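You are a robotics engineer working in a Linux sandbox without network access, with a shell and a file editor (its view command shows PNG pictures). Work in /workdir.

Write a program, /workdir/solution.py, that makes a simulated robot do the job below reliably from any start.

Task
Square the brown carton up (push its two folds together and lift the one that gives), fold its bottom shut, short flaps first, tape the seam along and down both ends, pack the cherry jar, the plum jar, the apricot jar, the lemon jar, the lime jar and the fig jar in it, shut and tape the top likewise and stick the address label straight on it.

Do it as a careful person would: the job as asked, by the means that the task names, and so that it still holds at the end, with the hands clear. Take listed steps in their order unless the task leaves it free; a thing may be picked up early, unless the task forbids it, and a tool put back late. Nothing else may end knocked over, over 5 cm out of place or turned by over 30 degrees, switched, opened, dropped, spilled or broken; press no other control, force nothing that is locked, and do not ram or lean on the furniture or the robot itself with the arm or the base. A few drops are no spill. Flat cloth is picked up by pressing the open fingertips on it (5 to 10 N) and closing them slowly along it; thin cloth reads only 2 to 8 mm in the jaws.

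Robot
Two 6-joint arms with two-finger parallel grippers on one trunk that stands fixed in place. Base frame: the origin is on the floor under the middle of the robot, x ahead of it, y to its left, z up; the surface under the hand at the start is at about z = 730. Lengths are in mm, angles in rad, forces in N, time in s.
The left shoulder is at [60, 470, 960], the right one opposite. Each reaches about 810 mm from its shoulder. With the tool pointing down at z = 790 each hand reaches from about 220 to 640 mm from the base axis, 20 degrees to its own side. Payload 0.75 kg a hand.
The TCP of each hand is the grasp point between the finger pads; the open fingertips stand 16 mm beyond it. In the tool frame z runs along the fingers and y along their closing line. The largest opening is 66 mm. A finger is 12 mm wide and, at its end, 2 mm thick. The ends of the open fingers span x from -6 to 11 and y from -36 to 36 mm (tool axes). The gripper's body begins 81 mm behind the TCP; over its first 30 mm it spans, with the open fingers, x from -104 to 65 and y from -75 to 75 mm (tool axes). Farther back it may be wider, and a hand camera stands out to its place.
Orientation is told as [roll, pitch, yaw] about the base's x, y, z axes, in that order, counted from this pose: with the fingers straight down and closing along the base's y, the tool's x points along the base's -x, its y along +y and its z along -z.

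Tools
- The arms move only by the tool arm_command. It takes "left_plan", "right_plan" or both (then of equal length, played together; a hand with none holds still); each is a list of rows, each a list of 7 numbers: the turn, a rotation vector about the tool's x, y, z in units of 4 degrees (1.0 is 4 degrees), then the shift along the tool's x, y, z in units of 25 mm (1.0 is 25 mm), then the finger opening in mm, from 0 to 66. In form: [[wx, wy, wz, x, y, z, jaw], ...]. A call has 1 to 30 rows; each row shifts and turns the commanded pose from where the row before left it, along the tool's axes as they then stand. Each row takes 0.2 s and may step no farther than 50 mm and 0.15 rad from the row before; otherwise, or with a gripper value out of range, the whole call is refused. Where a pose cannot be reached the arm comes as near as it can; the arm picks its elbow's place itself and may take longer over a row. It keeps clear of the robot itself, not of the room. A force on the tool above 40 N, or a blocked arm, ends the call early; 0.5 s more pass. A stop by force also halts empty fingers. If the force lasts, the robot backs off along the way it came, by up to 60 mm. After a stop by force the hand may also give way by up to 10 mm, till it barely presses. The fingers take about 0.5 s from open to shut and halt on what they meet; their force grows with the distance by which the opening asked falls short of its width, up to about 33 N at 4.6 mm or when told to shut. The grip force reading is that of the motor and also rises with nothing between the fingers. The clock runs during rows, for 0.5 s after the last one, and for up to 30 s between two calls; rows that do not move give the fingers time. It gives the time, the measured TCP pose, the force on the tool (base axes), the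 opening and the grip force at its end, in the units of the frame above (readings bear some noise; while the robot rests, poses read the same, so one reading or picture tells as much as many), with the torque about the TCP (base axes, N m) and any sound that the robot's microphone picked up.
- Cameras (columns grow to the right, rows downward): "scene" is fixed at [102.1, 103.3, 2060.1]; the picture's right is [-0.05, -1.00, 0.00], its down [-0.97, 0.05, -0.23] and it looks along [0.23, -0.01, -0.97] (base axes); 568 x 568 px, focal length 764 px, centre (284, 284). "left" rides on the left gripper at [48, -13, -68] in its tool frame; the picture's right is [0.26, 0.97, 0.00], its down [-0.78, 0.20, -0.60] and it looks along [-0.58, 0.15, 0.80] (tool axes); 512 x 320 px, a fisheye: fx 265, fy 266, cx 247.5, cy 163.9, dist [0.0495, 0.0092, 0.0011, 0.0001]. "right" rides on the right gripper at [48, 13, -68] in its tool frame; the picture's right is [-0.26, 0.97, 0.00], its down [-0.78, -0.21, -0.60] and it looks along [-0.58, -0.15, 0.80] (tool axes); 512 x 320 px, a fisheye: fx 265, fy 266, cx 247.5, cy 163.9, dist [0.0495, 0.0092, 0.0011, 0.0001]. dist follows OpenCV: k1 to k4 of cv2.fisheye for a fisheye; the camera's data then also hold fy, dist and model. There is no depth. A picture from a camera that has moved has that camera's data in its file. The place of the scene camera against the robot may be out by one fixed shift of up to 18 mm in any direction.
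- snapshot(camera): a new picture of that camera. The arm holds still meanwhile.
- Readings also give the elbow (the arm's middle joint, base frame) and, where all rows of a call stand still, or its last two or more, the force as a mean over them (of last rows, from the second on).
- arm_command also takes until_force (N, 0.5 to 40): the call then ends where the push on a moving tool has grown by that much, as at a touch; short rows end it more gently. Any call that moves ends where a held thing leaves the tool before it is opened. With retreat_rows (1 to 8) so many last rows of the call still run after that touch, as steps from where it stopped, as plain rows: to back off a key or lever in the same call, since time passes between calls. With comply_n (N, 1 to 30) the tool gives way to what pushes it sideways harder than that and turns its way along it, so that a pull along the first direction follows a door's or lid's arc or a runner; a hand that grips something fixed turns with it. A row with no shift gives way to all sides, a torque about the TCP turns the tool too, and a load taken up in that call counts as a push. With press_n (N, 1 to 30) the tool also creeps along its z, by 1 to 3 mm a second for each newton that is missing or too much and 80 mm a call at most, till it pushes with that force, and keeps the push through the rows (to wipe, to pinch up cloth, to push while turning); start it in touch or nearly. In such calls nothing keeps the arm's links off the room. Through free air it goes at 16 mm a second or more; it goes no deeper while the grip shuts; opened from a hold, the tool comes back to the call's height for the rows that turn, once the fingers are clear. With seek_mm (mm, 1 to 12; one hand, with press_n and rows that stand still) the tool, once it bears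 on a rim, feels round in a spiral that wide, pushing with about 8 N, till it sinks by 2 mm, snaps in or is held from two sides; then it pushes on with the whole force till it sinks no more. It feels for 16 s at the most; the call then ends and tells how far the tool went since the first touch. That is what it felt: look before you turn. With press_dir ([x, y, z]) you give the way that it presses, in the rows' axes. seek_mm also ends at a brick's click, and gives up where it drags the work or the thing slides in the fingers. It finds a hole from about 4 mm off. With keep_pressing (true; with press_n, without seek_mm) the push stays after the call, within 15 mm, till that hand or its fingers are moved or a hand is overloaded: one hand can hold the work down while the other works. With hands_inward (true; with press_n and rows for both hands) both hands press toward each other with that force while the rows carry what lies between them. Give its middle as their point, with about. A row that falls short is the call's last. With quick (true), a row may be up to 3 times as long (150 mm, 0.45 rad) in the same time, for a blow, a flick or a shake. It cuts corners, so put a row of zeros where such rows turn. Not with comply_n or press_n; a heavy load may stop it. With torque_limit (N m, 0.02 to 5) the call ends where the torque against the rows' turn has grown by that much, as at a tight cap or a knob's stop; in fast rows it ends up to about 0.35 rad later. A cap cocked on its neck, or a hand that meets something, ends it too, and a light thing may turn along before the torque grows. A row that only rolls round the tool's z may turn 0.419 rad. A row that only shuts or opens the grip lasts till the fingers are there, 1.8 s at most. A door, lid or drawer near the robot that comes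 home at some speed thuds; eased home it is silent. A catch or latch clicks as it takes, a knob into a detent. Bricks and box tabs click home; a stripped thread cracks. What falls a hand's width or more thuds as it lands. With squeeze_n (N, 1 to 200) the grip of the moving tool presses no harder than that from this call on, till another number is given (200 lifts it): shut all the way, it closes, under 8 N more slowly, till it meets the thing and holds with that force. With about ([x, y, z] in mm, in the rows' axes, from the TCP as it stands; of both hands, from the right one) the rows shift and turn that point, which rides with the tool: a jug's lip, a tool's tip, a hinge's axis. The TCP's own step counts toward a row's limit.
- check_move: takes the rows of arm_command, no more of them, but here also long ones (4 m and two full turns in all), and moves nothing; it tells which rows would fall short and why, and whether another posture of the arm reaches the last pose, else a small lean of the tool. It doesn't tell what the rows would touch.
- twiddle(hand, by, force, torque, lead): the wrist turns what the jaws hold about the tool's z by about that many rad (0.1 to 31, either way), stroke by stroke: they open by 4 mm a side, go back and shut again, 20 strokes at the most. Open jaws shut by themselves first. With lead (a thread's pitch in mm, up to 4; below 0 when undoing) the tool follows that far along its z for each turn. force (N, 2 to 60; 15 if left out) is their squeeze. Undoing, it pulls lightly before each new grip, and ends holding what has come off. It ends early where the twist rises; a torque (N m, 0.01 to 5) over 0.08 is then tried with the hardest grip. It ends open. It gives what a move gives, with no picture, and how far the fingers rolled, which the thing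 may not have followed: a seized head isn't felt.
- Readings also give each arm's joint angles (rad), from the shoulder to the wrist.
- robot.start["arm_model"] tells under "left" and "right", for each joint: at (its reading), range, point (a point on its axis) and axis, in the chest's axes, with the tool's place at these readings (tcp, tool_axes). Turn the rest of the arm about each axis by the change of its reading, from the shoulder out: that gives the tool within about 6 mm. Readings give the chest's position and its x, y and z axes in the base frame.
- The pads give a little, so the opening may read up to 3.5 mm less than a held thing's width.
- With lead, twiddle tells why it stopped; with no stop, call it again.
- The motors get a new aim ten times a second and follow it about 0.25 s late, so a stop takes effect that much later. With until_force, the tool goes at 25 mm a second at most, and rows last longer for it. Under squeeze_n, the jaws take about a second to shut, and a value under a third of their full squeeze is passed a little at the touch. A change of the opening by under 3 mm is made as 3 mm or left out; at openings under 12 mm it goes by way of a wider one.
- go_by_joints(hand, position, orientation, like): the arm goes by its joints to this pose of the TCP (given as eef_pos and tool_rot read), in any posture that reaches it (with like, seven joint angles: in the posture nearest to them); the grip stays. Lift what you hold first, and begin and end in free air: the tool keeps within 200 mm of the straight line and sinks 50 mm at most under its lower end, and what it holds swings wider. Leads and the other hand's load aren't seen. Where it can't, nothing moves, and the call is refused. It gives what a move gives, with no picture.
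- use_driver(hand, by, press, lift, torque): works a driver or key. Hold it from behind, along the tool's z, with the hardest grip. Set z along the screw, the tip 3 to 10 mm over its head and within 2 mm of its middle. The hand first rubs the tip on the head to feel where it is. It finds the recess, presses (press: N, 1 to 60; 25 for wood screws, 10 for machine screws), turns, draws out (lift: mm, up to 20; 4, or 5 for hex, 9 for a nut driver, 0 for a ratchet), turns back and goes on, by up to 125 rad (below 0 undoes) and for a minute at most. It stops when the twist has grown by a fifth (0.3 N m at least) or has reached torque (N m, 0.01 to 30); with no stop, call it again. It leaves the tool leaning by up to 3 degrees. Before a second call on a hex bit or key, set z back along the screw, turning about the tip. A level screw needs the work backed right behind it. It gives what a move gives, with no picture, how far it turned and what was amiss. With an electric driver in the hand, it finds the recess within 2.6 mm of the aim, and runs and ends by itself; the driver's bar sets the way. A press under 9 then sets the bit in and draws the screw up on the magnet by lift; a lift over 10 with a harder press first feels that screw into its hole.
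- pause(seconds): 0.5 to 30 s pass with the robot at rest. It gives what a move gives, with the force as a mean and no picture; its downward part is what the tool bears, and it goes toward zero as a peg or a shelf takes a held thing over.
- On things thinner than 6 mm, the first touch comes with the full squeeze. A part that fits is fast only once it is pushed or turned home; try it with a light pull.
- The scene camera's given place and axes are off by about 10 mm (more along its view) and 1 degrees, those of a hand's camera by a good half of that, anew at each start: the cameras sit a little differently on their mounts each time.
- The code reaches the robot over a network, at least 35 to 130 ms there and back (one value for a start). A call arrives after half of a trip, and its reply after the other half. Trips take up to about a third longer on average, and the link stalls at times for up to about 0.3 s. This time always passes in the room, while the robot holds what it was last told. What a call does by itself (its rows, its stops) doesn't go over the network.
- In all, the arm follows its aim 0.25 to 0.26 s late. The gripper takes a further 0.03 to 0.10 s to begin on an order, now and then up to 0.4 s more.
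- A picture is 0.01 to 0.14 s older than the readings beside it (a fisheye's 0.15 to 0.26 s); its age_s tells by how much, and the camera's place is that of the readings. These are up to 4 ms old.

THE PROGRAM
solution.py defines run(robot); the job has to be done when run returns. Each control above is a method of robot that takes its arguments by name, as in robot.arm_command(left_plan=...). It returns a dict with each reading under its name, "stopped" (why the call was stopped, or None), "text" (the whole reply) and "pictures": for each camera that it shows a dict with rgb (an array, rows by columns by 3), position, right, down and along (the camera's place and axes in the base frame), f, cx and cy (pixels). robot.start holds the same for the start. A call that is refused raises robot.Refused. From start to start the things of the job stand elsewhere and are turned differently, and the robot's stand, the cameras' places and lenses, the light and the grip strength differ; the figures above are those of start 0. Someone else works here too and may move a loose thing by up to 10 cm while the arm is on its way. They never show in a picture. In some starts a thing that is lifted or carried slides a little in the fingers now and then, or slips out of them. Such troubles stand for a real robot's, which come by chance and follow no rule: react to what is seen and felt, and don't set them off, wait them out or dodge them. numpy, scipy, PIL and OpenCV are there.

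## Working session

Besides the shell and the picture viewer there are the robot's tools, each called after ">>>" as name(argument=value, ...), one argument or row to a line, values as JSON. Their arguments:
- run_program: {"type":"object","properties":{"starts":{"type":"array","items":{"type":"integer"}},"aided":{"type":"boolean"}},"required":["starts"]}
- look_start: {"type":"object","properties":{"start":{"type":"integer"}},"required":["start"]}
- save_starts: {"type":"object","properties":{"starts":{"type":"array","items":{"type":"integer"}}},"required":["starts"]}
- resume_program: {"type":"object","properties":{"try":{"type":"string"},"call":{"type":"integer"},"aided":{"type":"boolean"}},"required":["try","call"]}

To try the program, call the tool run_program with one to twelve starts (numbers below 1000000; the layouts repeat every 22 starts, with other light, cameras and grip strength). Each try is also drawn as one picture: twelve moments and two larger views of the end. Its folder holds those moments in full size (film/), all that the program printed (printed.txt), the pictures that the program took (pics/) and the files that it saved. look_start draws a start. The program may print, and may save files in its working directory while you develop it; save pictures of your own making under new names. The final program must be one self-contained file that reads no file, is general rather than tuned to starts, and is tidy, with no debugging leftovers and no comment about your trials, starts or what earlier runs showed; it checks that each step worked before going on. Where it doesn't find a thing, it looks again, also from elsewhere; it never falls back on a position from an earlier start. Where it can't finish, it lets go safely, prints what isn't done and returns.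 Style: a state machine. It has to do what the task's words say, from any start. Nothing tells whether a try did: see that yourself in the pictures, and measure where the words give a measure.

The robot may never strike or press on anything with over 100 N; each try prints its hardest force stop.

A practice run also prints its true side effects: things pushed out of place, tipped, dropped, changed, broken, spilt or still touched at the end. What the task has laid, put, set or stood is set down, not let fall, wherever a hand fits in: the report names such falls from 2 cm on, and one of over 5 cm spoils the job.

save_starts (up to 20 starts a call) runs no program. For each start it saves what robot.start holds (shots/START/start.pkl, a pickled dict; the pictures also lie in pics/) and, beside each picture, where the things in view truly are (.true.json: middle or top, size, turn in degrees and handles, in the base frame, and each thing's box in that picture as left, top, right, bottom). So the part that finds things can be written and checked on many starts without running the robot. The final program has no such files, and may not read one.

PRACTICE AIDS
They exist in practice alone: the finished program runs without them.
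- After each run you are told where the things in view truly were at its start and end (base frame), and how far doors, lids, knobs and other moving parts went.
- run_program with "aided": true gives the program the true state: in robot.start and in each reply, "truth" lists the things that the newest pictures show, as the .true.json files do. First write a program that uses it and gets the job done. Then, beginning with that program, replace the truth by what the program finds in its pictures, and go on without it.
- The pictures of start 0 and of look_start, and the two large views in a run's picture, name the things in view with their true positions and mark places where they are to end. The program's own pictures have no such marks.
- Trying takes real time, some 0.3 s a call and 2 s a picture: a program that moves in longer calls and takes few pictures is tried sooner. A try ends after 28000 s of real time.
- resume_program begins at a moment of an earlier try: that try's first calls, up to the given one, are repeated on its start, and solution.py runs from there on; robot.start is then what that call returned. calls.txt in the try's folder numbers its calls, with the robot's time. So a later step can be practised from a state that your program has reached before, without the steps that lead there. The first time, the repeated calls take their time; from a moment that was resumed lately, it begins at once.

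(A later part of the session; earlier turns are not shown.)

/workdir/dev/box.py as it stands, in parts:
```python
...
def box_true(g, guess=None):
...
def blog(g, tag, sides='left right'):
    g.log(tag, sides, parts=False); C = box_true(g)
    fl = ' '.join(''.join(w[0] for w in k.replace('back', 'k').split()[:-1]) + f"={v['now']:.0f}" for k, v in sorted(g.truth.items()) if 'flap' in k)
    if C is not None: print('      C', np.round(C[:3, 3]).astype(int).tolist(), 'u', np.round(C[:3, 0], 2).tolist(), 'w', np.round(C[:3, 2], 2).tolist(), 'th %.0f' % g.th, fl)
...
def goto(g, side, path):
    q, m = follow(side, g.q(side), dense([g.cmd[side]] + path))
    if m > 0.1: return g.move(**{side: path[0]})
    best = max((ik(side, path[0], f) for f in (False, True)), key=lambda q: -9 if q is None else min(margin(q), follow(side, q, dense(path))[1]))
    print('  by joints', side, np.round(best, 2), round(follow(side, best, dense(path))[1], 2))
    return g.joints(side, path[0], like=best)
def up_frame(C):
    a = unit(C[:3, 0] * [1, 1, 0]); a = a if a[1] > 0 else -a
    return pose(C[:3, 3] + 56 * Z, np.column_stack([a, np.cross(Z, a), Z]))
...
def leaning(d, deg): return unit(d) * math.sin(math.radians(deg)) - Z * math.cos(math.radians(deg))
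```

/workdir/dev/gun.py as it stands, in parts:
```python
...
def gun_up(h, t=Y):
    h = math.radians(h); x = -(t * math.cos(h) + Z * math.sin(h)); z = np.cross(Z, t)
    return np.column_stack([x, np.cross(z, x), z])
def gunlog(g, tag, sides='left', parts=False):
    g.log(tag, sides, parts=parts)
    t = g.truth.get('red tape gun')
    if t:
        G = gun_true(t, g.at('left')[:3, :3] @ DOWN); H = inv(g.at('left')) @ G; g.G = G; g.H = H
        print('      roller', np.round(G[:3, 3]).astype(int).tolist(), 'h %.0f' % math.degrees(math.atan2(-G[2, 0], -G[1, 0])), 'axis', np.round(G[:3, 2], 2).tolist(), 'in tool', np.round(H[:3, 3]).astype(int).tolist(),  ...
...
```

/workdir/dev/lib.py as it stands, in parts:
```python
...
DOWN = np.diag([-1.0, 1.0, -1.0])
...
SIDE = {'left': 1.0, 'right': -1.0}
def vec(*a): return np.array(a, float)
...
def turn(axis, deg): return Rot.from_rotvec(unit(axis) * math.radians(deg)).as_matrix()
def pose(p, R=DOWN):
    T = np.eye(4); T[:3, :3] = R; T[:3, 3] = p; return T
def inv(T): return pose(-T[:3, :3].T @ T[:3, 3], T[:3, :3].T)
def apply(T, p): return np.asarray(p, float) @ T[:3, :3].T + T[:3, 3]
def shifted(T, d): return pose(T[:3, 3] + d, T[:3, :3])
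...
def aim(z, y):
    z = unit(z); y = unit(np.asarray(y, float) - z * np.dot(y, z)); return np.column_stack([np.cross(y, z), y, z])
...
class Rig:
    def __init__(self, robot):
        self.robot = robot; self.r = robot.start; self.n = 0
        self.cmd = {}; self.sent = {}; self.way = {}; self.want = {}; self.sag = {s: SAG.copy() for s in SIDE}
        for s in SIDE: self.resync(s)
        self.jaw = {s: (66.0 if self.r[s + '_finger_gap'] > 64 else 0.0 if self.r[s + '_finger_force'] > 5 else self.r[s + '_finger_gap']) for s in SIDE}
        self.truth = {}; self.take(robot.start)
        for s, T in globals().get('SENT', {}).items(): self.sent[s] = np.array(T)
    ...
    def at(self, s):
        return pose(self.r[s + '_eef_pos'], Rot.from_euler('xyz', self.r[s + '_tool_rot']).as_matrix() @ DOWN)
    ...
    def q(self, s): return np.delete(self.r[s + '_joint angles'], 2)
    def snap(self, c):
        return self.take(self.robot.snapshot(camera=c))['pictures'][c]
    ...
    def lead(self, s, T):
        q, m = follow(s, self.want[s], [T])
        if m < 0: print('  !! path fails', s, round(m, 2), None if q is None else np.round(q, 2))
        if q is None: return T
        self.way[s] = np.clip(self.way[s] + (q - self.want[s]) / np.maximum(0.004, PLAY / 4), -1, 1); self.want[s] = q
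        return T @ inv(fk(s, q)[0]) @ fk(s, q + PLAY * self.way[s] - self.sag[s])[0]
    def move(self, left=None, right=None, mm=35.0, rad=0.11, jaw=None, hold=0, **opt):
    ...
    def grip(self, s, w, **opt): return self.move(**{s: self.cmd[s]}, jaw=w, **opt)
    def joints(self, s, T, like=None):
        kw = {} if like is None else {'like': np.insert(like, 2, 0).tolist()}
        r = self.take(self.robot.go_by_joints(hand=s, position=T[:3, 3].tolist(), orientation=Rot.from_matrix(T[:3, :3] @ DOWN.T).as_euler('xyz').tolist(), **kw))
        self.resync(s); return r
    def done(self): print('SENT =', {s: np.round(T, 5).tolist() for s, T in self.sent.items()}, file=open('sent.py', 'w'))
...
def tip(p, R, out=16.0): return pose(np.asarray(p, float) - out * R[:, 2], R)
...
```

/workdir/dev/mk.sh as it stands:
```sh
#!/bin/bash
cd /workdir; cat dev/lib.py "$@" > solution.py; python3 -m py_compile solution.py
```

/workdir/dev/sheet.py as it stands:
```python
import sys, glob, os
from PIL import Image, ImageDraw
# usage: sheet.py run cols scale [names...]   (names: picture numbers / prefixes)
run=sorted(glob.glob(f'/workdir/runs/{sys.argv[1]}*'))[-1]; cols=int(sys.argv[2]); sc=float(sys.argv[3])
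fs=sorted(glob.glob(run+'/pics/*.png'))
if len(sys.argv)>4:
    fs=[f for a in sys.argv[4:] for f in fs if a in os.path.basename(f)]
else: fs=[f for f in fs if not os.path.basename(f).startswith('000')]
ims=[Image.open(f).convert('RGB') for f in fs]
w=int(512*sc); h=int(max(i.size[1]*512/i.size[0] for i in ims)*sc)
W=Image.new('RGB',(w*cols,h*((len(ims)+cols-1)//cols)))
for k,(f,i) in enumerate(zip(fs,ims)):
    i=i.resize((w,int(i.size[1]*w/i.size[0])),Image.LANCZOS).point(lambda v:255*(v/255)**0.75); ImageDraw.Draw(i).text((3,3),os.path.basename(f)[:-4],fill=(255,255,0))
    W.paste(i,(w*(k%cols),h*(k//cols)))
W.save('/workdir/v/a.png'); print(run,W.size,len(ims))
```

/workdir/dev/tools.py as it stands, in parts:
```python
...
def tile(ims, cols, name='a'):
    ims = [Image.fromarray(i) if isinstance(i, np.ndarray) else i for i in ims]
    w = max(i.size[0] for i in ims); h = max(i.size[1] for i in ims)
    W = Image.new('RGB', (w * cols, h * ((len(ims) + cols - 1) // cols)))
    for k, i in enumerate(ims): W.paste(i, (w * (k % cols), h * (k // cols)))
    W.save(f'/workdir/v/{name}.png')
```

>>> resume_program(
  try="032_start0",
  call=121,
  aided=true,
)

```text
start 0: the program ran to its end; ended at 240 s after 21 calls; force stops 0; side effects: pc carton back bottom is still touched; picture: runs/033_start0/film.png
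truly, at the start (base frame, mm): cherry jar middle [352.0, -91.0, 753.0], turned 42.0 degrees; brown carton inside top [357.0, 255.0, 808.0], turned -90.0 degrees; plum jar middle [296.0, -181.0, 753.0], turned 144.0 degrees; apricot jar middle [512.0, -121.0, 753.0], turned -179.0 degrees; lemon jar middle [577.0, 97.0, 753.0], turned -28.0 degrees; lime jar middle [504.0, -38.0, 753.0], turned -81.0 degrees; fig jar middle [438.0, -191.0, 753.0], turned 176.0 degrees; address label middle [624.0, -114.0, 805.0], turned -76.0 degrees; brown carton back wall middle [406.0, 105.0, 741.0], turned to 178.0 degrees (shut 90.0, open 0.0); brown carton back bottom flap middle [312.0, 105.0, 741.0], turned to 0.0 degrees (shut 90.0, open 0.0); brown carton right wall middle [406.0, 75.0, 734.0], turned to 2.0 degrees (shut 90.0, open 0.0); brown carton right bottom flap middle [316.0, 75.0, 734.0], turned to -0.0 degrees (shut 90.0, open 0.0); brown carton back top flap middle [500.0, 105.0, 741.0], turned to 0.0 degrees (shut 90.0, open 0.0); brown carton left wall middle [407.0, 285.0, 738.0], turned to 2.0 degrees (shut 90.0, open 0.0); brown carton front bottom flap middle [313.0, 255.0, 732.0], turned to 0.0 degrees (shut 90.0, open 0.0); brown carton left bottom flap middle [317.0, 285.0, 738.0], turned to 0.0 degrees (shut 90.0, open 0.0)
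truly, at the end (base frame, mm): brown carton middle [335.0, 122.0, 861.0], turned -144.0 degrees; cherry jar middle [352.0, -91.0, 753.0], turned 42.0 degrees; brown carton inside top [380.0, 60.0, 911.0], turned -144.0 degrees; plum jar middle [296.0, -181.0, 753.0], turned 144.0 degrees; apricot jar middle [512.0, -121.0, 753.0], turned -179.0 degrees; lemon jar middle [577.0, 97.0, 753.0], turned -28.0 degrees; lime jar middle [504.0, -38.0, 753.0], turned -81.0 degrees; fig jar middle [438.0, -191.0, 753.0], turned 176.0 degrees; address label middle [624.0, -114.0, 805.0], turned -76.0 degrees; brown carton left bottom flap middle [432.0, 99.0, 913.0], turned to 90.4 degrees (shut 90.0, open 0.0); brown carton back bottom flap middle [397.0, 24.0, 917.0], turned to 90.4 degrees (shut 90.0, open 0.0); brown carton right bottom flap middle [323.0, 16.0, 913.0], turned to 90.1 degrees (shut 90.0, open 0.0); brown carton left wall middle [464.0, 120.0, 861.0], turned to 87.4 degrees (shut 90.0, open 0.0); brown carton front bottom flap middle [349.0, 103.0, 948.0], turned to 36.9 degrees (shut 90.0, open 0.0); brown carton right wall middle [291.0, -5.0, 861.0], turned to 87.4 degrees (shut 90.0, open 0.0); brown carton back wall middle [420.0, -6.0, 861.0], turned to 92.6 degrees (shut 90.0, open 0.0)
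truly, parts that move: brown carton back wall turns from 90 (shut) to 0 (open) degrees: 178 at the start, 90.1 to 178 on the way, 92.6 at the end; brown carton back bottom flap turns from 90 (shut) to 0 (open) degrees: 0 at the start, -4.1 to 90.5 on the way, 90.4 at the end; brown carton right wall turns from 90 (shut) to 0 (open) degrees: 2 at the start, 2 to 89.9 on the way, 87.4 at the end; brown carton right bottom flap turns from 90 (shut) to 0 (open) degrees: -0 at the start, -0 to 94.1 on the way, 90.1 at the end; brown carton back top flap turns from 90 (shut) to 0 (open) degrees: 0 at the start, 0 to 1.5 on the way, 1.5 at the end; brown carton left wall turns from 90 (shut) to 0 (open) degrees: 2 at the start, 2 to 89.9 on the way, 87.4 at the end; brown carton front bottom flap turns from 90 (shut) to 0 (open) degrees: 0 at the start, -4.1 to 71 on the way, 36.9 at the end; brown carton left bottom flap turns from 90 (shut) to 0 (open) degrees: 0 at the start, 0 to 91.9 on the way, 90.4 at the end
[207] start | L [409, 168, 1036] e[0, 0, 0] 0.0d F[1, 0, -4] g0 | R [308, 10, 941] e[0, 0, 0] 0.0d F[0, -3, 6] g2
      C [371, 65, 861] u [0.82, 0.58, -0.01] w [-0.0, -0.0, -1.0] th 88 kb=69 fb=-1 lb=88 rb=89 rt=-0
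[213] on A | L [438, 78, 954] e[0, -2, 6] 0.2d F[7, -6, 8] g0 | R [308, 10, 939] e[0, 0, -2] 1.1d F[1, -1, 4] g2
      C [372, 64, 861] u [0.81, 0.58, -0.0] w [0.0, -0.0, -1.0] th 88 kb=72 fb=-1 lb=88 rb=89
[216] A free | L [439, 78, 954] e[0, -1, 5] 0.2d F[5, -4, 6] g0 | R [250, -3, 944] e[-1, 4, -4] 0.8d F[0, 6, -3] g14
      C [372, 67, 861] u [0.82, 0.57, -0.0] w [0.0, -0.0, -1.0] th 88 kb=72 fb=-1 lb=88 rb=89
[218] pinned | L [442, 74, 935] e[3, -5, 24] 3.0d F[8, -3, 29] g0 | R [249, -3, 944] e[-1, 4, -4] 0.7d F[1, 5, -4] g14
      C [377, 59, 861] u [0.82, 0.57, 0.0] w [0.0, -0.0, -1.0] th 88 kb=90 fb=-1 lb=90 rb=90
[226] B pinched | L [441, 75, 935] e[3, -4, 24] 2.7d F[-2, 5, 22] g0 | R [251, 86, 969] e[2, 4, -6] 0.5d F[-1, -7, 1] g2
      C [376, 61, 861] u [0.82, 0.57, -0.0] w [0.0, -0.0, -1.0] th 88 kb=90 fb=0 lb=90 rb=90
[228] B25 | L [441, 75, 935] e[2, -5, 24] 2.7d F[-1, 1, 21] g0 | R [257, 68, 962] e[-6, 6, -8] 2.2d F[0, 11, -5] g3
      C [376, 59, 861] u [0.82, 0.57, -0.0] w [0.0, -0.0, -1.0] th 88 kb=90 fb=24 lb=90 rb=90
[0.02, -0.54, 0.16]
[231] B50 | L [441, 74, 935] e[2, -6, 24] 2.8d F[0, 1, 22] g0 | R [262, 54, 948] e[-12, 9, -7] 2.4d F[-5, 2, 2] g3
      C [376, 59, 861] u [0.82, 0.58, -0.0] w [-0.0, 0.0, -1.0] th 88 kb=90 fb=46 lb=90 rb=90
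[-0.38, -0.08, 0.3]
[233] B70 | L [441, 74, 935] e[3, -6, 24] 2.9d F[1, 0, 20] g0 | R [266, 47, 931] e[-14, 10, -7] 2.7d F[-4, 4, 3] g2
      C [377, 59, 861] u [0.82, 0.58, -0.0] w [0.0, -0.0, -1.0] th 88 kb=90 fb=69 lb=90 rb=90
[-0.36, -0.07, 0.58]
[234] B80 | L [441, 73, 935] e[2, -6, 24] 2.9d F[2, -1, 21] g0 | R [265, 47, 929] e[-17, 12, 1] 3.9d F[-6, 4, 10] g4
      C [377, 58, 861] u [0.81, 0.58, -0.0] w [0.0, -0.0, -1.0] th 88 kb=90 fb=71 lb=91 rb=94
[-1.93, 0.29, 0.2]
[236] B60 | L [442, 74, 935] e[3, -6, 24] 3.0d F[1, 1, 23] g0 | R [268, 49, 939] e[-10, 8, -8] 1.7d F[-5, -2, 0] g2
      C [378, 58, 861] u [0.81, 0.59, -0.01] w [-0.01, 0.0, -1.0] th 87 kb=90 fb=60 lb=90 rb=90
[0.16, -0.47, 0.02]
[240] B free | L [441, 73, 935] e[2, -6, 24] 2.9d F[-1, 1, 22] g0 | R [244, -4, 956] e[-1, 5, -3] 0.5d F[2, 4, -3] g24
      C [377, 58, 861] u [0.81, 0.59, 0.0] w [0.0, -0.0, -1.0] th 87 kb=90 fb=37 lb=90 rb=90
```

```bash
cd /workdir
tail -1 runs/033_start0/calls.txt; cat > dev/e23.py <<'EOF'
def run(robot):
    g = Rig(robot); g.snap('scene'); blog(g, 'start')
    g.jaw = {'left': 0, 'right': 66}
    g.cmd['left'] = g.sent['left']
    F = up_frame(g.C); a = F[:3, 0]; b = F[:3, 1]
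    Hd = lambda h: tip(apply(F, vec(-50, 15 + 8, h)), aim(leaning(a, 40), -b))
    g.move(right=shifted(g.cmd['right'], 90 * Z)); goto(g, 'right', [Hd(90), Hd(0)])
    g.move(right=Hd(35), mm=12, hold=1); blog(g, 'r1')
    g.move(right=Hd(-15), mm=12, hold=1); blog(g, 'r2'); g.snap('right'); g.snap('scene')
    g.move(left=shifted(g.cmd['left'], 110 * Z), mm=15); blog(g, 'left off')
    g.move(right=Hd(90), mm=12); blog(g, 'right off'); g.move(right=pose([280, -200, 1000])); g.snap('scene')
    t = g.truth['red tape gun']; print(t)
    R = turn(Z, t['yaw'] + 4) @ DOWN; p = vec(*t['centre'][:2], 750) + turn(Z, t['yaw']) @ vec(-51, -18, 0)
    g.jaw['left'] = 50
    goto(g, 'left', [pose(p + 150 * Z, R), pose(p, R)])
    g.move(left=pose(p, R), mm=25, hold=1); g.grip('left', 0, hold=4); gunlog(g, 'grip')
    g.move(left=pose(p + 150 * Z, R), mm=15, hold=2); g.snap('scene'); gunlog(g, 'up')
    G = pose(apply(F, vec(-80, 0, 110)), gun_up(70, a))
    g.move(left=[pose(p + vec(0, -150, 330), R), G @ inv(g.H)], mm=25, hold=2); g.snap('scene'); g.snap('left'); gunlog(g, 'over'); blog(g, 'over'); print(g.q('left'))
    g.done()
EOF
sh dev/mk.sh dev/box.py dev/gun.py runs/033_start0/sent.py dev/e23.py
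```

```text
142 239.6 s snapshot
```

>>> resume_program(
  try="033_start0",
  call=142,
  aided=true,
)

```text
start 0: the program crashed; ended at 255 s after 11 calls; force stops 0; side effects: none; picture: runs/034_start0/film.png
truly, at the start (base frame, mm): cherry jar middle [352.0, -91.0, 753.0], turned 42.0 degrees; brown carton inside top [357.0, 255.0, 808.0], turned -90.0 degrees; plum jar middle [296.0, -181.0, 753.0], turned 144.0 degrees; apricot jar middle [512.0, -121.0, 753.0], turned -179.0 degrees; lemon jar middle [577.0, 97.0, 753.0], turned -28.0 degrees; lime jar middle [504.0, -38.0, 753.0], turned -81.0 degrees; fig jar middle [438.0, -191.0, 753.0], turned 176.0 degrees; address label middle [624.0, -114.0, 805.0], turned -76.0 degrees; brown carton back wall middle [406.0, 105.0, 741.0], turned to 178.0 degrees (shut 90.0, open 0.0); brown carton back bottom flap middle [312.0, 105.0, 741.0], turned to 0.0 degrees (shut 90.0, open 0.0); brown carton right wall middle [406.0, 75.0, 734.0], turned to 2.0 degrees (shut 90.0, open 0.0); brown carton right bottom flap middle [316.0, 75.0, 734.0], turned to -0.0 degrees (shut 90.0, open 0.0); brown carton back top flap middle [500.0, 105.0, 741.0], turned to 0.0 degrees (shut 90.0, open 0.0); brown carton left wall middle [407.0, 285.0, 738.0], turned to 2.0 degrees (shut 90.0, open 0.0); brown carton front bottom flap middle [313.0, 255.0, 732.0], turned to 0.0 degrees (shut 90.0, open 0.0); brown carton left bottom flap middle [317.0, 285.0, 738.0], turned to 0.0 degrees (shut 90.0, open 0.0)
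truly, at the end (base frame, mm): brown carton middle [332.0, 120.0, 861.0], turned -144.0 degrees; cherry jar middle [352.0, -92.0, 753.0], turned 43.0 degrees; brown carton inside top [377.0, 58.0, 911.0], turned -144.0 degrees; plum jar middle [296.0, -181.0, 753.0], turned 144.0 degrees; apricot jar middle [512.0, -121.0, 753.0], turned -179.0 degrees; lime jar middle [504.0, -38.0, 753.0], turned -81.0 degrees; fig jar middle [438.0, -191.0, 753.0], turned 176.0 degrees; address label middle [624.0, -114.0, 805.0], turned -76.0 degrees; brown carton left bottom flap middle [429.0, 97.0, 914.0], turned to 88.4 degrees (shut 90.0, open 0.0); brown carton back bottom flap middle [399.0, 16.0, 940.0], turned to 53.2 degrees (shut 90.0, open 0.0); brown carton right bottom flap middle [319.0, 14.0, 914.0], turned to 88.8 degrees (shut 90.0, open 0.0); brown carton front bottom flap middle [346.0, 100.0, 947.0], turned to 39.2 degrees (shut 90.0, open 0.0); brown carton right wall middle [288.0, -7.0, 861.0], turned to 87.5 degrees (shut 90.0, open 0.0); brown carton left wall middle [461.0, 118.0, 861.0], turned to 87.5 degrees (shut 90.0, open 0.0); brown carton back wall middle [417.0, -8.0, 861.0], turned to 92.5 degrees (shut 90.0, open 0.0); brown carton right top flap middle [287.0, -7.0, 772.0], turned to -0.0 degrees (shut 90.0, open 0.0)
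truly, parts that move: brown carton back wall turns from 90 (shut) to 0 (open) degrees: 178 at the start, 91.6 to 178 on the way, 92.5 at the end; brown carton back bottom flap turns from 90 (shut) to 0 (open) degrees: 0 at the start, 0 to 90.5 on the way, 53.2 at the end; brown carton right wall turns from 90 (shut) to 0 (open) degrees: 2 at the start, 2 to 88.4 on the way, 87.5 at the end; brown carton right bottom flap turns from 90 (shut) to 0 (open) degrees: -0 at the start, -0 to 94.1 on the way, 88.8 at the end; brown carton back top flap turns from 90 (shut) to 0 (open) degrees: 0 at the start, 0 to 0 on the way, 0 at the end; brown carton left wall turns from 90 (shut) to 0 (open) degrees: 2 at the start, 2 to 88.4 on the way, 87.5 at the end; brown carton front bottom flap turns from 90 (shut) to 0 (open) degrees: 0 at the start, -1.4 to 72.5 on the way, 39.2 at the end; brown carton left bottom flap turns from 90 (shut) to 0 (open) degrees: 0 at the start, 0 to 91.2 on the way, 88.4 at the end
, 33] 3.6d F[0, 2, 23] g0 | R [312, 52, 937] e[-4, 11, 23] 3.4d F[-5, -4, 20] g66
      C [377, 58, 861] u [0.81, 0.58, 0.0] w [0.0, 0.0, -1.0] th 87 kb=90 fb=72 lb=90 lt=-0 rb=90
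[250] left off | L [436, 78, 1005] e[0, -1, -6] 0.6d F[-9, 9, -4] g0 | R [309, 55, 937] e[-6, 14, 23] 4.0d F[-4, -1, 20] g66
      C [375, 60, 861] u [0.81, 0.58, -0.0] w [-0.0, -0.0, -1.0] th 88 kb=90 fb=71 lb=90 rb=90 rt=-0
[252] right off | L [435, 78, 1005] e[-1, -2, -6] 0.5d F[-5, 4, -2] g0 | R [313, 45, 1012] e[-2, 4, -7] 0.7d F[0, -1, -4] g66
      C [375, 56, 861] u [0.81, 0.59, 0.0] w [0.0, -0.0, -1.0] th 88 kb=53 fb=39 lb=88 lt=-0 rb=89
  !! path fails right -0.05 [ 1.13  0.2   1.59 -0.18  0.76 -3.1 ]
  !! path fails right -0.22 [ 1.1   0.17  1.62 -0.11  0.77 -3.27]
  !! path fails right -0.39 [ 1.08  0.15  1.64 -0.05  0.78 -3.44]
  !! path fails right -0.55 [ 1.05  0.13  1.66  0.01  0.81 -3.6 ]
  !! path fails right -0.7 [ 1.03  0.11  1.68  0.06  0.84 -3.75]
  !! path fails right -0.84 [ 1.01  0.1   1.69  0.1   0.87 -3.9 ]
  !! path fails right -0.98 [ 0.99  0.09  1.7   0.13  0.91 -4.04]
  !! path fails right -1.11 [ 0.97  0.08  1.7   0.16  0.95 -4.17]
  !! path fails right -1.24 [ 0.95  0.07  1.71  0.17  1.   -4.29]
  !! path fails right -1.35 [ 0.94  0.06  1.71  0.18  1.04 -4.41]
  !! path fails right -1.46 [ 0.92  0.06  1.71  0.18  1.09 -4.52]
  !! path fails right -1.57 [ 0.91  0.05  1.72  0.18  1.13 -4.63]
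  !! path fails right -1.68 [ 0.9   0.05  1.72  0.17  1.17 -4.73]
  !! path fails right -1.78 [ 0.89  0.04  1.72  0.15  1.21 -4.83]
  !! path fails right -1.88 [ 0.89  0.03  1.73  0.13  1.24 -4.93]
  !! path fails right -1.97 [ 0.89  0.03  1.74  0.11  1.27 -5.03]
  !! path fails right -2.07 [ 0.88  0.02  1.75  0.09  1.3  -5.12]
  !! path fails right -2.16 [ 0.88  0.01  1.76  0.06  1.33 -5.21]
  !! path fails right -2.25 [ 0.88 -0.    1.78  0.03  1.35 -5.31]
  !! path fails right -2.34 [ 0.89 -0.02  1.79  0.    1.37 -5.4 ]
  note: ['right hand out of reach, approached as far as the arm can: row 6 (row 6: joint 6 at its end (1 is at the shoulder); short by 10.0 mm and 0.105 rad)']
Traceback (most recent call last):
  File "solution.py", line 284, in run
    t = g.truth['red tape gun']; print(t)
        ~~~~~~~^^^^^^^^^^^^^^^^
KeyError: 'red tape gun'
```

```bash
cd /workdir; head -9 runs/034_start0/printed.txt; python3 dev/sheet.py 034 2 1.1
```

```text
[240] start | L [441, 73, 935] e[0, 0, 0] 0.0d F[1, 2, 22] g0 | R [244, -4, 956] e[0, 0, 0] 0.0d F[2, 5, -3] g24
      C [378, 58, 861] u [0.81, 0.59, 0.0] w [0.0, -0.0, -1.0] th 87 kb=90 fb=37 lb=90 lt=-0 rb=90
[246] r1 | L [440, 73, 935] e[5, -6, 33] 3.7d F[0, 0, 23] g0 | R [314, 47, 960] e[-1, 5, -4] 1.1d F[-1, 0, 4] g66
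      C [377, 58, 861] u [0.81, 0.59, 0.0] w [0.0, -0.0, -1.0] th 87 kb=90 fb=41 lb=90 lt=-0 rb=90
[248] r2 | L [441, 74, 934] e[5, -6, 33] 3.6d F[0, 2, 23] g0 | R [312, 52, 937] e[-4, 11, 23] 3.4d F[-5, -4, 20] g66
      C [377, 58, 861] u [0.81, 0.58, 0.0] w [0.0, 0.0, -1.0] th 87 kb=90 fb=72 lb=90 lt=-0 rb=90
[250] left off | L [436, 78, 1005] e[0, -1, -6] 0.6d F[-9, 9, -4] g0 | R [309, 55, 937] e[-6, 14, 23] 4.0d F[-4, -1, 20] g66
      C [375, 60, 861] u [0.81, 0.58, -0.0] w [-0.0, -0.0, -1.0] th 88 kb=90 fb=71 lb=90 rb=90 rt=-0
[252] right off | L [435, 78, 1005] e[-1, -2, -6] 0.5d F[-5, 4, -2] g0 | R [313, 45, 1012] e[-2, 4, -7] 0.7d F[0, -1, -4] g66
/workdir/runs/034_start0 (1126, 1689) 5
```

View /workdir/v/a.png

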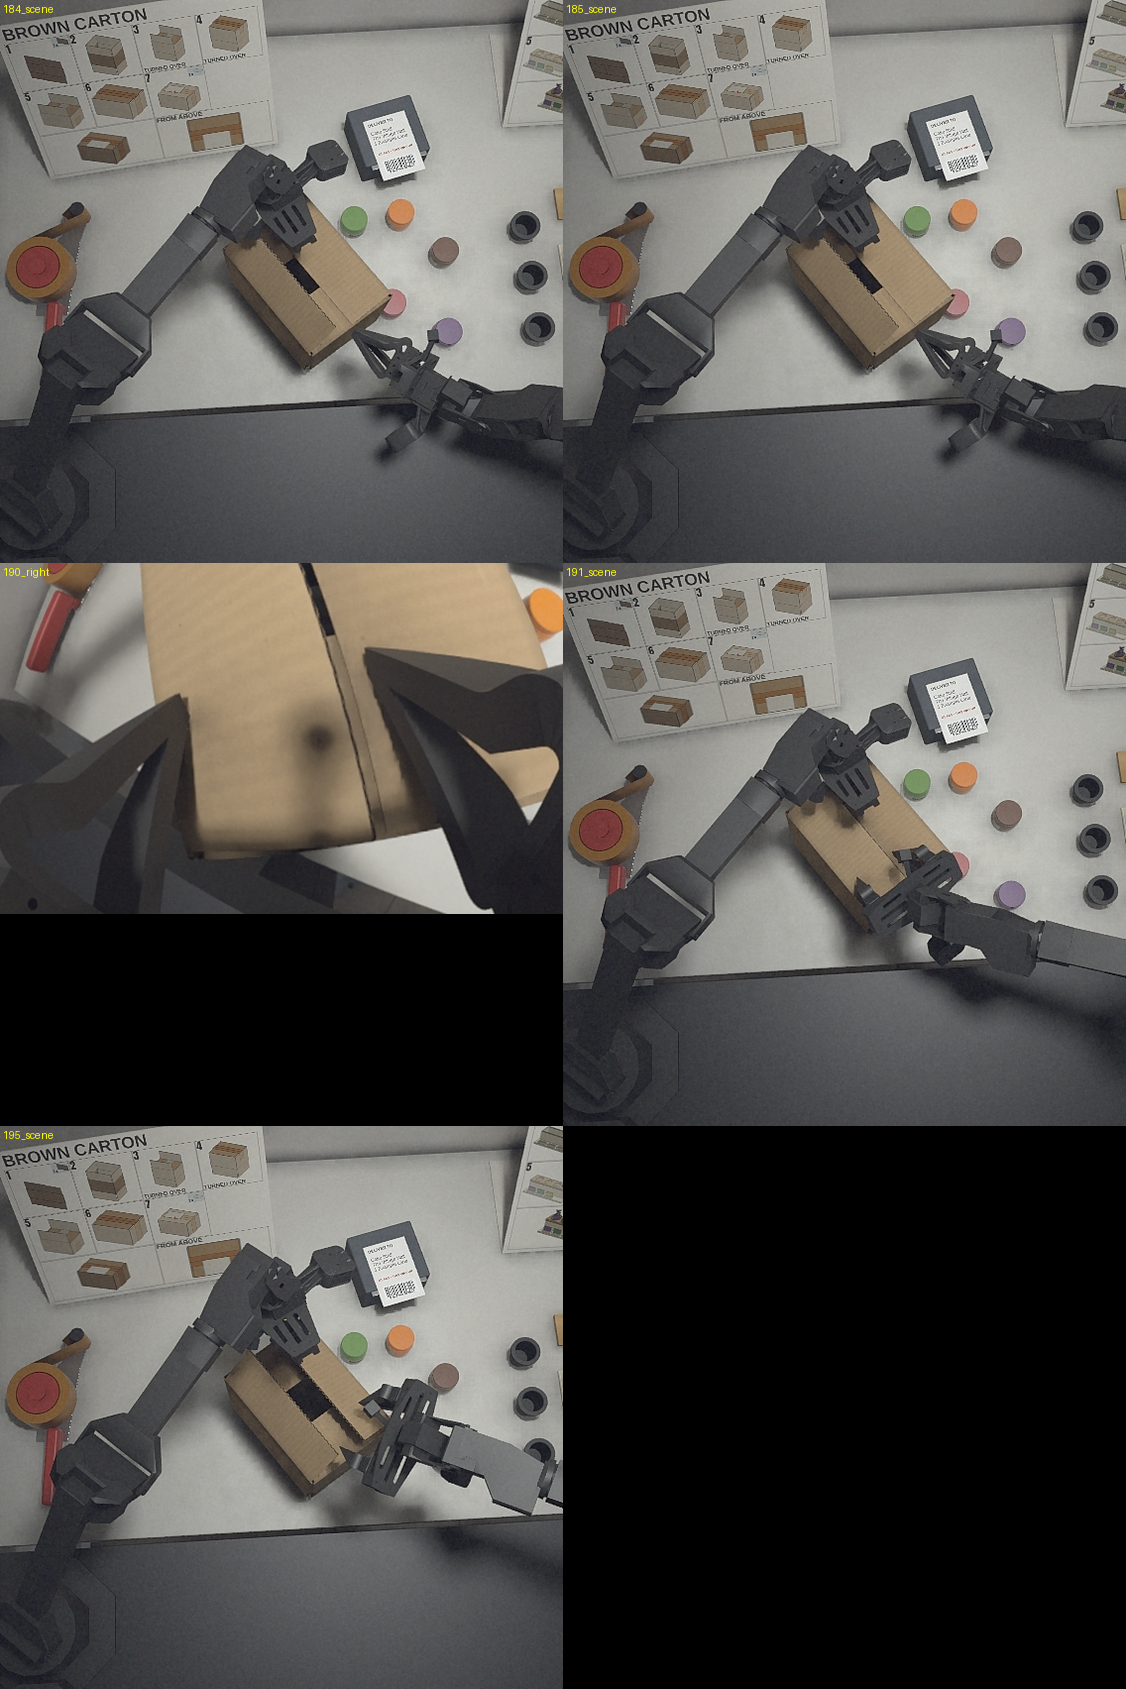

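```bash
cd /workdir; tail -8 runs/034_start0/calls.txt; python3 - <<'EOF'
import re
s=open('dev/lib.py').read()
s=s.replace("if m < 0: print('  !! path fails', s, round(m, 2), None if q is None else np.round(q, 2))","if m < 0 and self.warned != self.n: self.warned = self.n; print('  !! path fails', s, round(m, 2), None if q is None else np.round(q, 2))")
s=s.replace("self.r = robot.start; self.n = 0","self.r = robot.start; self.n = 0; self.warned = -1")
open('dev/lib.py','w').write(s)
EOF
cat > dev/e23.py <<'EOF'
def run(robot):
    g = Rig(robot); g.snap('scene'); blog(g, 'start')
    g.jaw = {'left': 0, 'right': 66}
    for s in SIDE: g.joints(s, shifted(g.at(s), 5 * Z), g.q(s))
    F = up_frame(g.C); a = F[:3, 0]; b = F[:3, 1]
    Hd = lambda h: tip(apply(F, vec(-50, 4, h)), turn(a, -4) @ aim(leaning(a, 40), -b))
    g.move(right=Hd(80)); g.move(right=Hd(-15), mm=12, hold=1); blog(g, 'r2')
    g.move(right=Hd(90), mm=12); blog(g, 'right off'); g.move(right=shifted(Hd(90), vec(-30, -230, 0)))
    R = turn(Z, 2) @ DOWN; p = vec(358, 491, 750)
    g.jaw['left'] = 50
    goto(g, 'left', [pose(p + 150 * Z, R), pose(p, R)]); g.snap('left'); print(g.truth.get('red tape gun'))
    g.move(left=pose(p, R), mm=25, hold=1); g.grip('left', 0, hold=4); gunlog(g, 'grip')
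    g.move(left=pose(p + 150 * Z, R), mm=15, hold=2); g.snap('left'); gunlog(g, 'up')
    G = pose(apply(F, vec(-80, 0, 110)), gun_up(70, a))
    g.move(left=[pose(p + vec(0, -150, 330), R), G @ inv(g.H)], mm=25, hold=2); g.snap('scene'); blog(g, 'over'); g.snap('left'); gunlog(g, 'over');  print(g.q('left'))
    g.done()
EOF
sh dev/mk.sh dev/box.py dev/gun.py dev/e23.py
```

```text
146 245.7 s arm_command
147 247.5 s arm_command
148 247.7 s snapshot
149 247.8 s snapshot
150 250.0 s arm_command
151 252.5 s arm_command
152 254.3 s arm_command
153 254.4 s snapshot
```

>>> resume_program(
  try="034_start0",
  call=151,
  aided=true,
)

```text
start 0: the program ran to its end; ended at 282 s after 17 calls; force stops 0; side effects: pc gun is still touched; picture: runs/035_start0/film.png
truly, at the start (base frame, mm): cherry jar middle [352.0, -91.0, 753.0], turned 42.0 degrees; brown carton inside top [357.0, 255.0, 808.0], turned -90.0 degrees; plum jar middle [296.0, -181.0, 753.0], turned 144.0 degrees; apricot jar middle [512.0, -121.0, 753.0], turned -179.0 degrees; lemon jar middle [577.0, 97.0, 753.0], turned -28.0 degrees; lime jar middle [504.0, -38.0, 753.0], turned -81.0 degrees; fig jar middle [438.0, -191.0, 753.0], turned 176.0 degrees; address label middle [624.0, -114.0, 805.0], turned -76.0 degrees; brown carton back wall middle [406.0, 105.0, 741.0], turned to 178.0 degrees (shut 90.0, open 0.0); brown carton back bottom flap middle [312.0, 105.0, 741.0], turned to 0.0 degrees (shut 90.0, open 0.0); brown carton right wall middle [406.0, 75.0, 734.0], turned to 2.0 degrees (shut 90.0, open 0.0); brown carton right bottom flap middle [316.0, 75.0, 734.0], turned to -0.0 degrees (shut 90.0, open 0.0); brown carton back top flap middle [500.0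, 105.0, 741.0], turned to 0.0 degrees (shut 90.0, open 0.0); brown carton left wall middle [407.0, 285.0, 738.0], turned to 2.0 degrees (shut 90.0, open 0.0); brown carton front bottom flap middle [313.0, 255.0, 732.0], turned to 0.0 degrees (shut 90.0, open 0.0); brown carton left bottom flap middle [317.0, 285.0, 738.0], turned to 0.0 degrees (shut 90.0, open 0.0)
truly, at the end (base frame, mm): brown carton middle [278.0, 128.0, 861.0], turned -160.0 degrees; cherry jar middle [352.0, -92.0, 753.0], turned 43.0 degrees; brown carton inside top [305.0, 56.0, 911.0], turned -160.0 degrees; plum jar middle [296.0, -181.0, 753.0], turned 144.0 degrees; apricot jar middle [512.0, -121.0, 753.0], turned -179.0 degrees; lemon jar middle [577.0, 97.0, 753.0], turned -28.0 degrees; lime jar middle [504.0, -38.0, 753.0], turned -81.0 degrees; fig jar middle [438.0, -191.0, 753.0], turned 176.0 degrees; address label middle [624.0, -114.0, 805.0], turned -76.0 degrees; red tape gun middle [310.0, 8.0, 1166.0], turned -142.0 degrees; brown carton back bottom flap middle [318.0, 11.0, 940.0], turned to 52.6 degrees (shut 90.0, open 0.0); brown carton back wall middle [329.0, -17.0, 861.0], turned to 91.3 degrees (shut 90.0, open 0.0); brown carton right bottom flap middle [239.0, 31.0, 915.0], turned to 88.0 degrees (shut 90.0, open 0.0); brown carton front bottom flap middle [288.0, 102.0, 944.0], turned to 45.7 degrees (shut 90.0, open 0.0); brown carton right wall middle [203.0, 18.0, 861.0], turned to 88.7 degrees (shut 90.0, open 0.0); growing cup middle [295.0, -335.0, 752.0], turned -90.0 degrees
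truly, parts that move: brown carton back wall turns from 90 (shut) to 0 (open) degrees: 178 at the start, 91.3 to 178 on the way, 91.3 at the end; brown carton back bottom flap turns from 90 (shut) to 0 (open) degrees: 0 at the start, 0 to 90.4 on the way, 52.6 at the end; brown carton right wall turns from 90 (shut) to 0 (open) degrees: 2 at the start, 2 to 88.7 on the way, 88.7 at the end; brown carton right bottom flap turns from 90 (shut) to 0 (open) degrees: -0 at the start, -0 to 90.1 on the way, 88 at the end; brown carton back top flap turns from 90 (shut) to 0 (open) degrees: 0 at the start, 0 to 0 on the way, 0 at the end; brown carton left wall turns from 90 (shut) to 0 (open) degrees: 2 at the start, 2 to 88 on the way, 88 at the end; brown carton front bottom flap turns from 90 (shut) to 0 (open) degrees: 0 at the start, 0 to 90.3 on the way, 45.7 at the end; brown carton left bottom flap turns from 90 (shut) to 0 (open) degrees: 0 at the start, 0 to 90.4 on the way, 87.7 at the end
[252] start | L [435, 77, 1005] e[0, 0, 0] 0.0d F[-4, 5, -3] g0 | R [313, 45, 1012] e[0, 0, 0] 0.0d F[0, 0, -3] g66
      C [374, 56, 861] u [0.81, 0.59, 0.0] w [0.0, -0.0, -1.0] th 88 kb=53 fb=39 lb=88 rb=89
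[258] r2 | L [435, 78, 1004] e[0, 0, 0] 0.1d F[-7, 6, -3] g0 | R [326, 29, 935] e[3, 5, 21] 2.5d F[-4, -3, 18] g64
      C [375, 58, 861] u [0.8, 0.6, 0.0] w [0.0, -0.0, -1.0] th 87 kb=90 fb=90 lb=90 rb=90
[260] right off | L [435, 78, 1004] e[0, 0, 0] 0.1d F[-8, 6, -3] g0 | R [324, 25, 1013] e[1, 0, -6] 0.7d F[0, 0, -4] g66
      C [375, 53, 861] u [0.8, 0.6, 0.0] w [0.0, -0.0, -1.0] th 88 kb=53 fb=46 lb=89 rb=89
{'name': 'red tape gun', 'centre': [410.0, 503.0, 759.0], 'size': [307.0, 125.0, 58.0], 'yaw': -4.0, 'tilt': 0, 'foot_top_z': [730.0, 788.0], 'handles': [[315.0, 491.0, 759.0]]}
[269] grip | L [356, 489, 748] e[-2, -2, -2] 0.8d F[2, 1, 3] g20
      roller [547, 442, 759] h 0 axis [0.0, 0.0, 1.0] in tool [-189, -54, -13] [-1, 0, 6] M [0.24, 0.04, 0.08]
[272] up | L [356, 490, 894] e[-2, -1, -6] 1.4d F[0, 0, -8] g20
      roller [533, 442, 815] h 81 axis [0.51, 0.16, 0.85] in tool [-177, -54, 76] [9, 29, 4] M [-0.08, 0.17, 0.05]
[281] over | L [346, 14, 1213] e[0, -2, -11] 1.7d F[-4, 6, -8] g20 | R [292, -206, 1022] e[-1, -1, 3] 0.6d F[1, 2, 0] g66
      C [303, 56, 861] u [0.94, 0.35, -0.0] w [-0.0, -0.0, -1.0] th 89 kb=53 fb=46 rb=88
[281] over | L [346, 14, 1213] e[0, -2, -11] 1.7d F[-4, 6, -8] g20
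      roller [316, -1, 1016] h 78 axis [-0.45, 0.89, -0.07] in tool [-171, -52, 88] [-1, 31, 6] M [0.21, -0.16, -0.1]
[0.867 0.04  1.4   0.632 0.707 2.923]
```

```bash
cd /workdir; tail -1 runs/035_start0/calls.txt; python3 - <<'EOF'
import sys; sys.path.insert(0,'dev')
from tools import *
fs=sorted(glob.glob('runs/035_start0/film/*'))[-5:]+sorted(glob.glob('runs/035_start0/pics/*'))[-6:]
fs=[f for f in fs if f.endswith('png')]; print(fs)
tile([Image.open(f).convert('RGB').resize((480,480*Image.open(f).size[1]//Image.open(f).size[0])) for f in fs[1:]],4)
EOF
```

```text
168 281.5 s snapshot
['runs/035_start0/film/07_268s.png', 'runs/035_start0/film/08_281s.png', 'runs/035_start0/film/09_281s.png', 'runs/035_start0/film/10_282s.png', 'runs/035_start0/film/11_282s.png', 'runs/035_start0/pics/210_left.png', 'runs/035_start0/pics/213_scene.png', 'runs/035_start0/pics/214_left.png']
```

View /workdir/v/a.png

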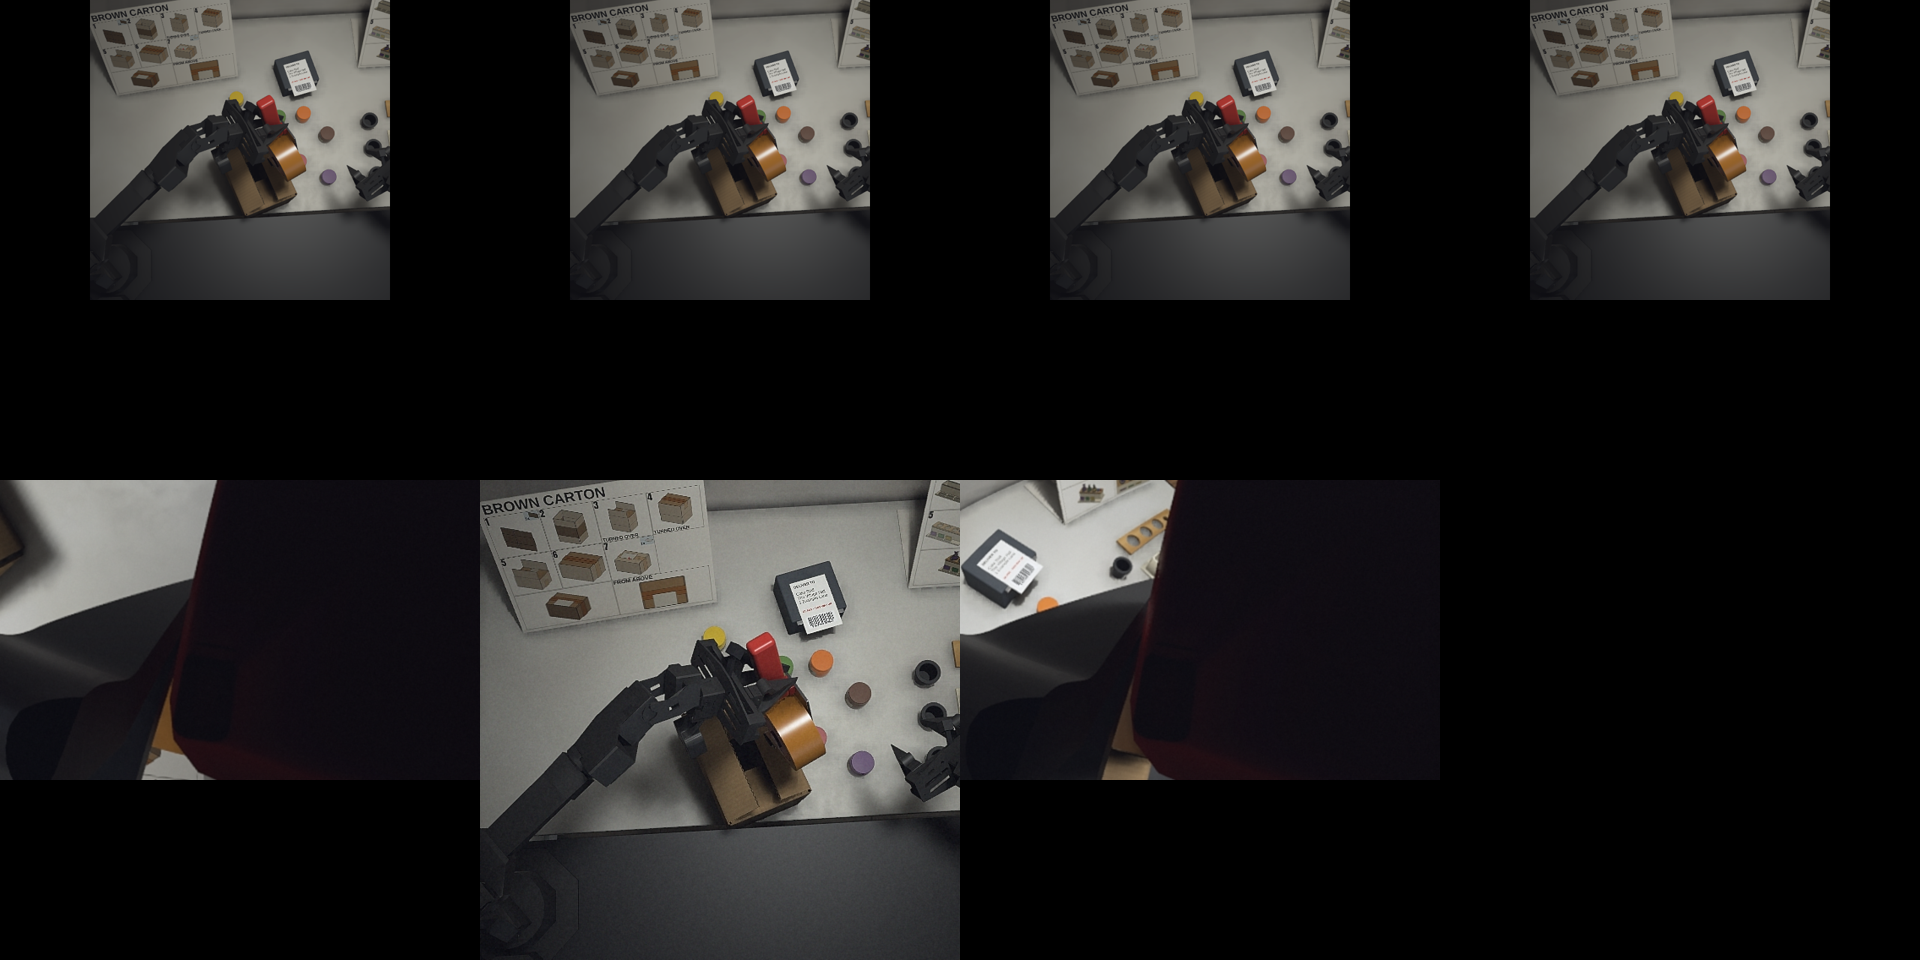

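```bash
cd /workdir; cat > dev/e24.py <<'EOF'
def both(g, tag):
    gunlog(g, tag); C = box_true(g); F = up_frame(C)
    fl = ' '.join(''.join(w[0] for w in k.replace('back', 'k').split()[:-1]) + f"={v['now']:.0f}" for k, v in sorted(g.truth.items()) if 'bottom flap' in k)
    print('      in box', np.round(apply(inv(F), g.G[:3, 3])).astype(int).tolist(), 'C', np.round(C[:3, 3]).astype(int).tolist(), 'yaw %.0f' % math.degrees(math.atan2(F[1, 0], F[0, 0])), fl, [k for k in g.truth if 'tape' in k])
def run(robot):
    g = Rig(robot); g.snap('scene'); gunlog(g, 'start'); box_true(g)
    g.jaw = {'left': 0, 'right': 66}
    F = up_frame(g.C); a = F[:3, 0]; b = F[:3, 1]
    H = g.H.copy()
    def to(u, w, h, v=0, **kw): g.move(left=pose(apply(F, vec(u, v, w)), gun_up(h, a)) @ inv(H), **kw)
    to(-75, 100, 70, mm=20, hold=2); both(g, 'above'); H = g.H.copy()
    to(-75, 85, 70, mm=20, hold=2); both(g, 'above'); H = g.H.copy()
    to(-75, 35, 70, mm=10, hold=1); both(g, 'half')
    to(-75, -12, 70, mm=10, hold=2); both(g, 'down')
    for u in (-40, 20, 80):
        to(u, -12, 62, mm=8, hold=1); both(g, f'u{u}')
        if u == 20: g.snap('scene')
    to(80, 90, 60, mm=10, hold=1); both(g, 'up'); g.snap('scene')
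    g.move(left=shifted(g.cmd['left'], 150 * b + 20 * Z)); g.snap('scene'); both(g, 'away')
    g.done()
EOF
sh dev/mk.sh dev/box.py dev/gun.py runs/035_start0/sent.py dev/e24.py
```

```text
(no output)
```

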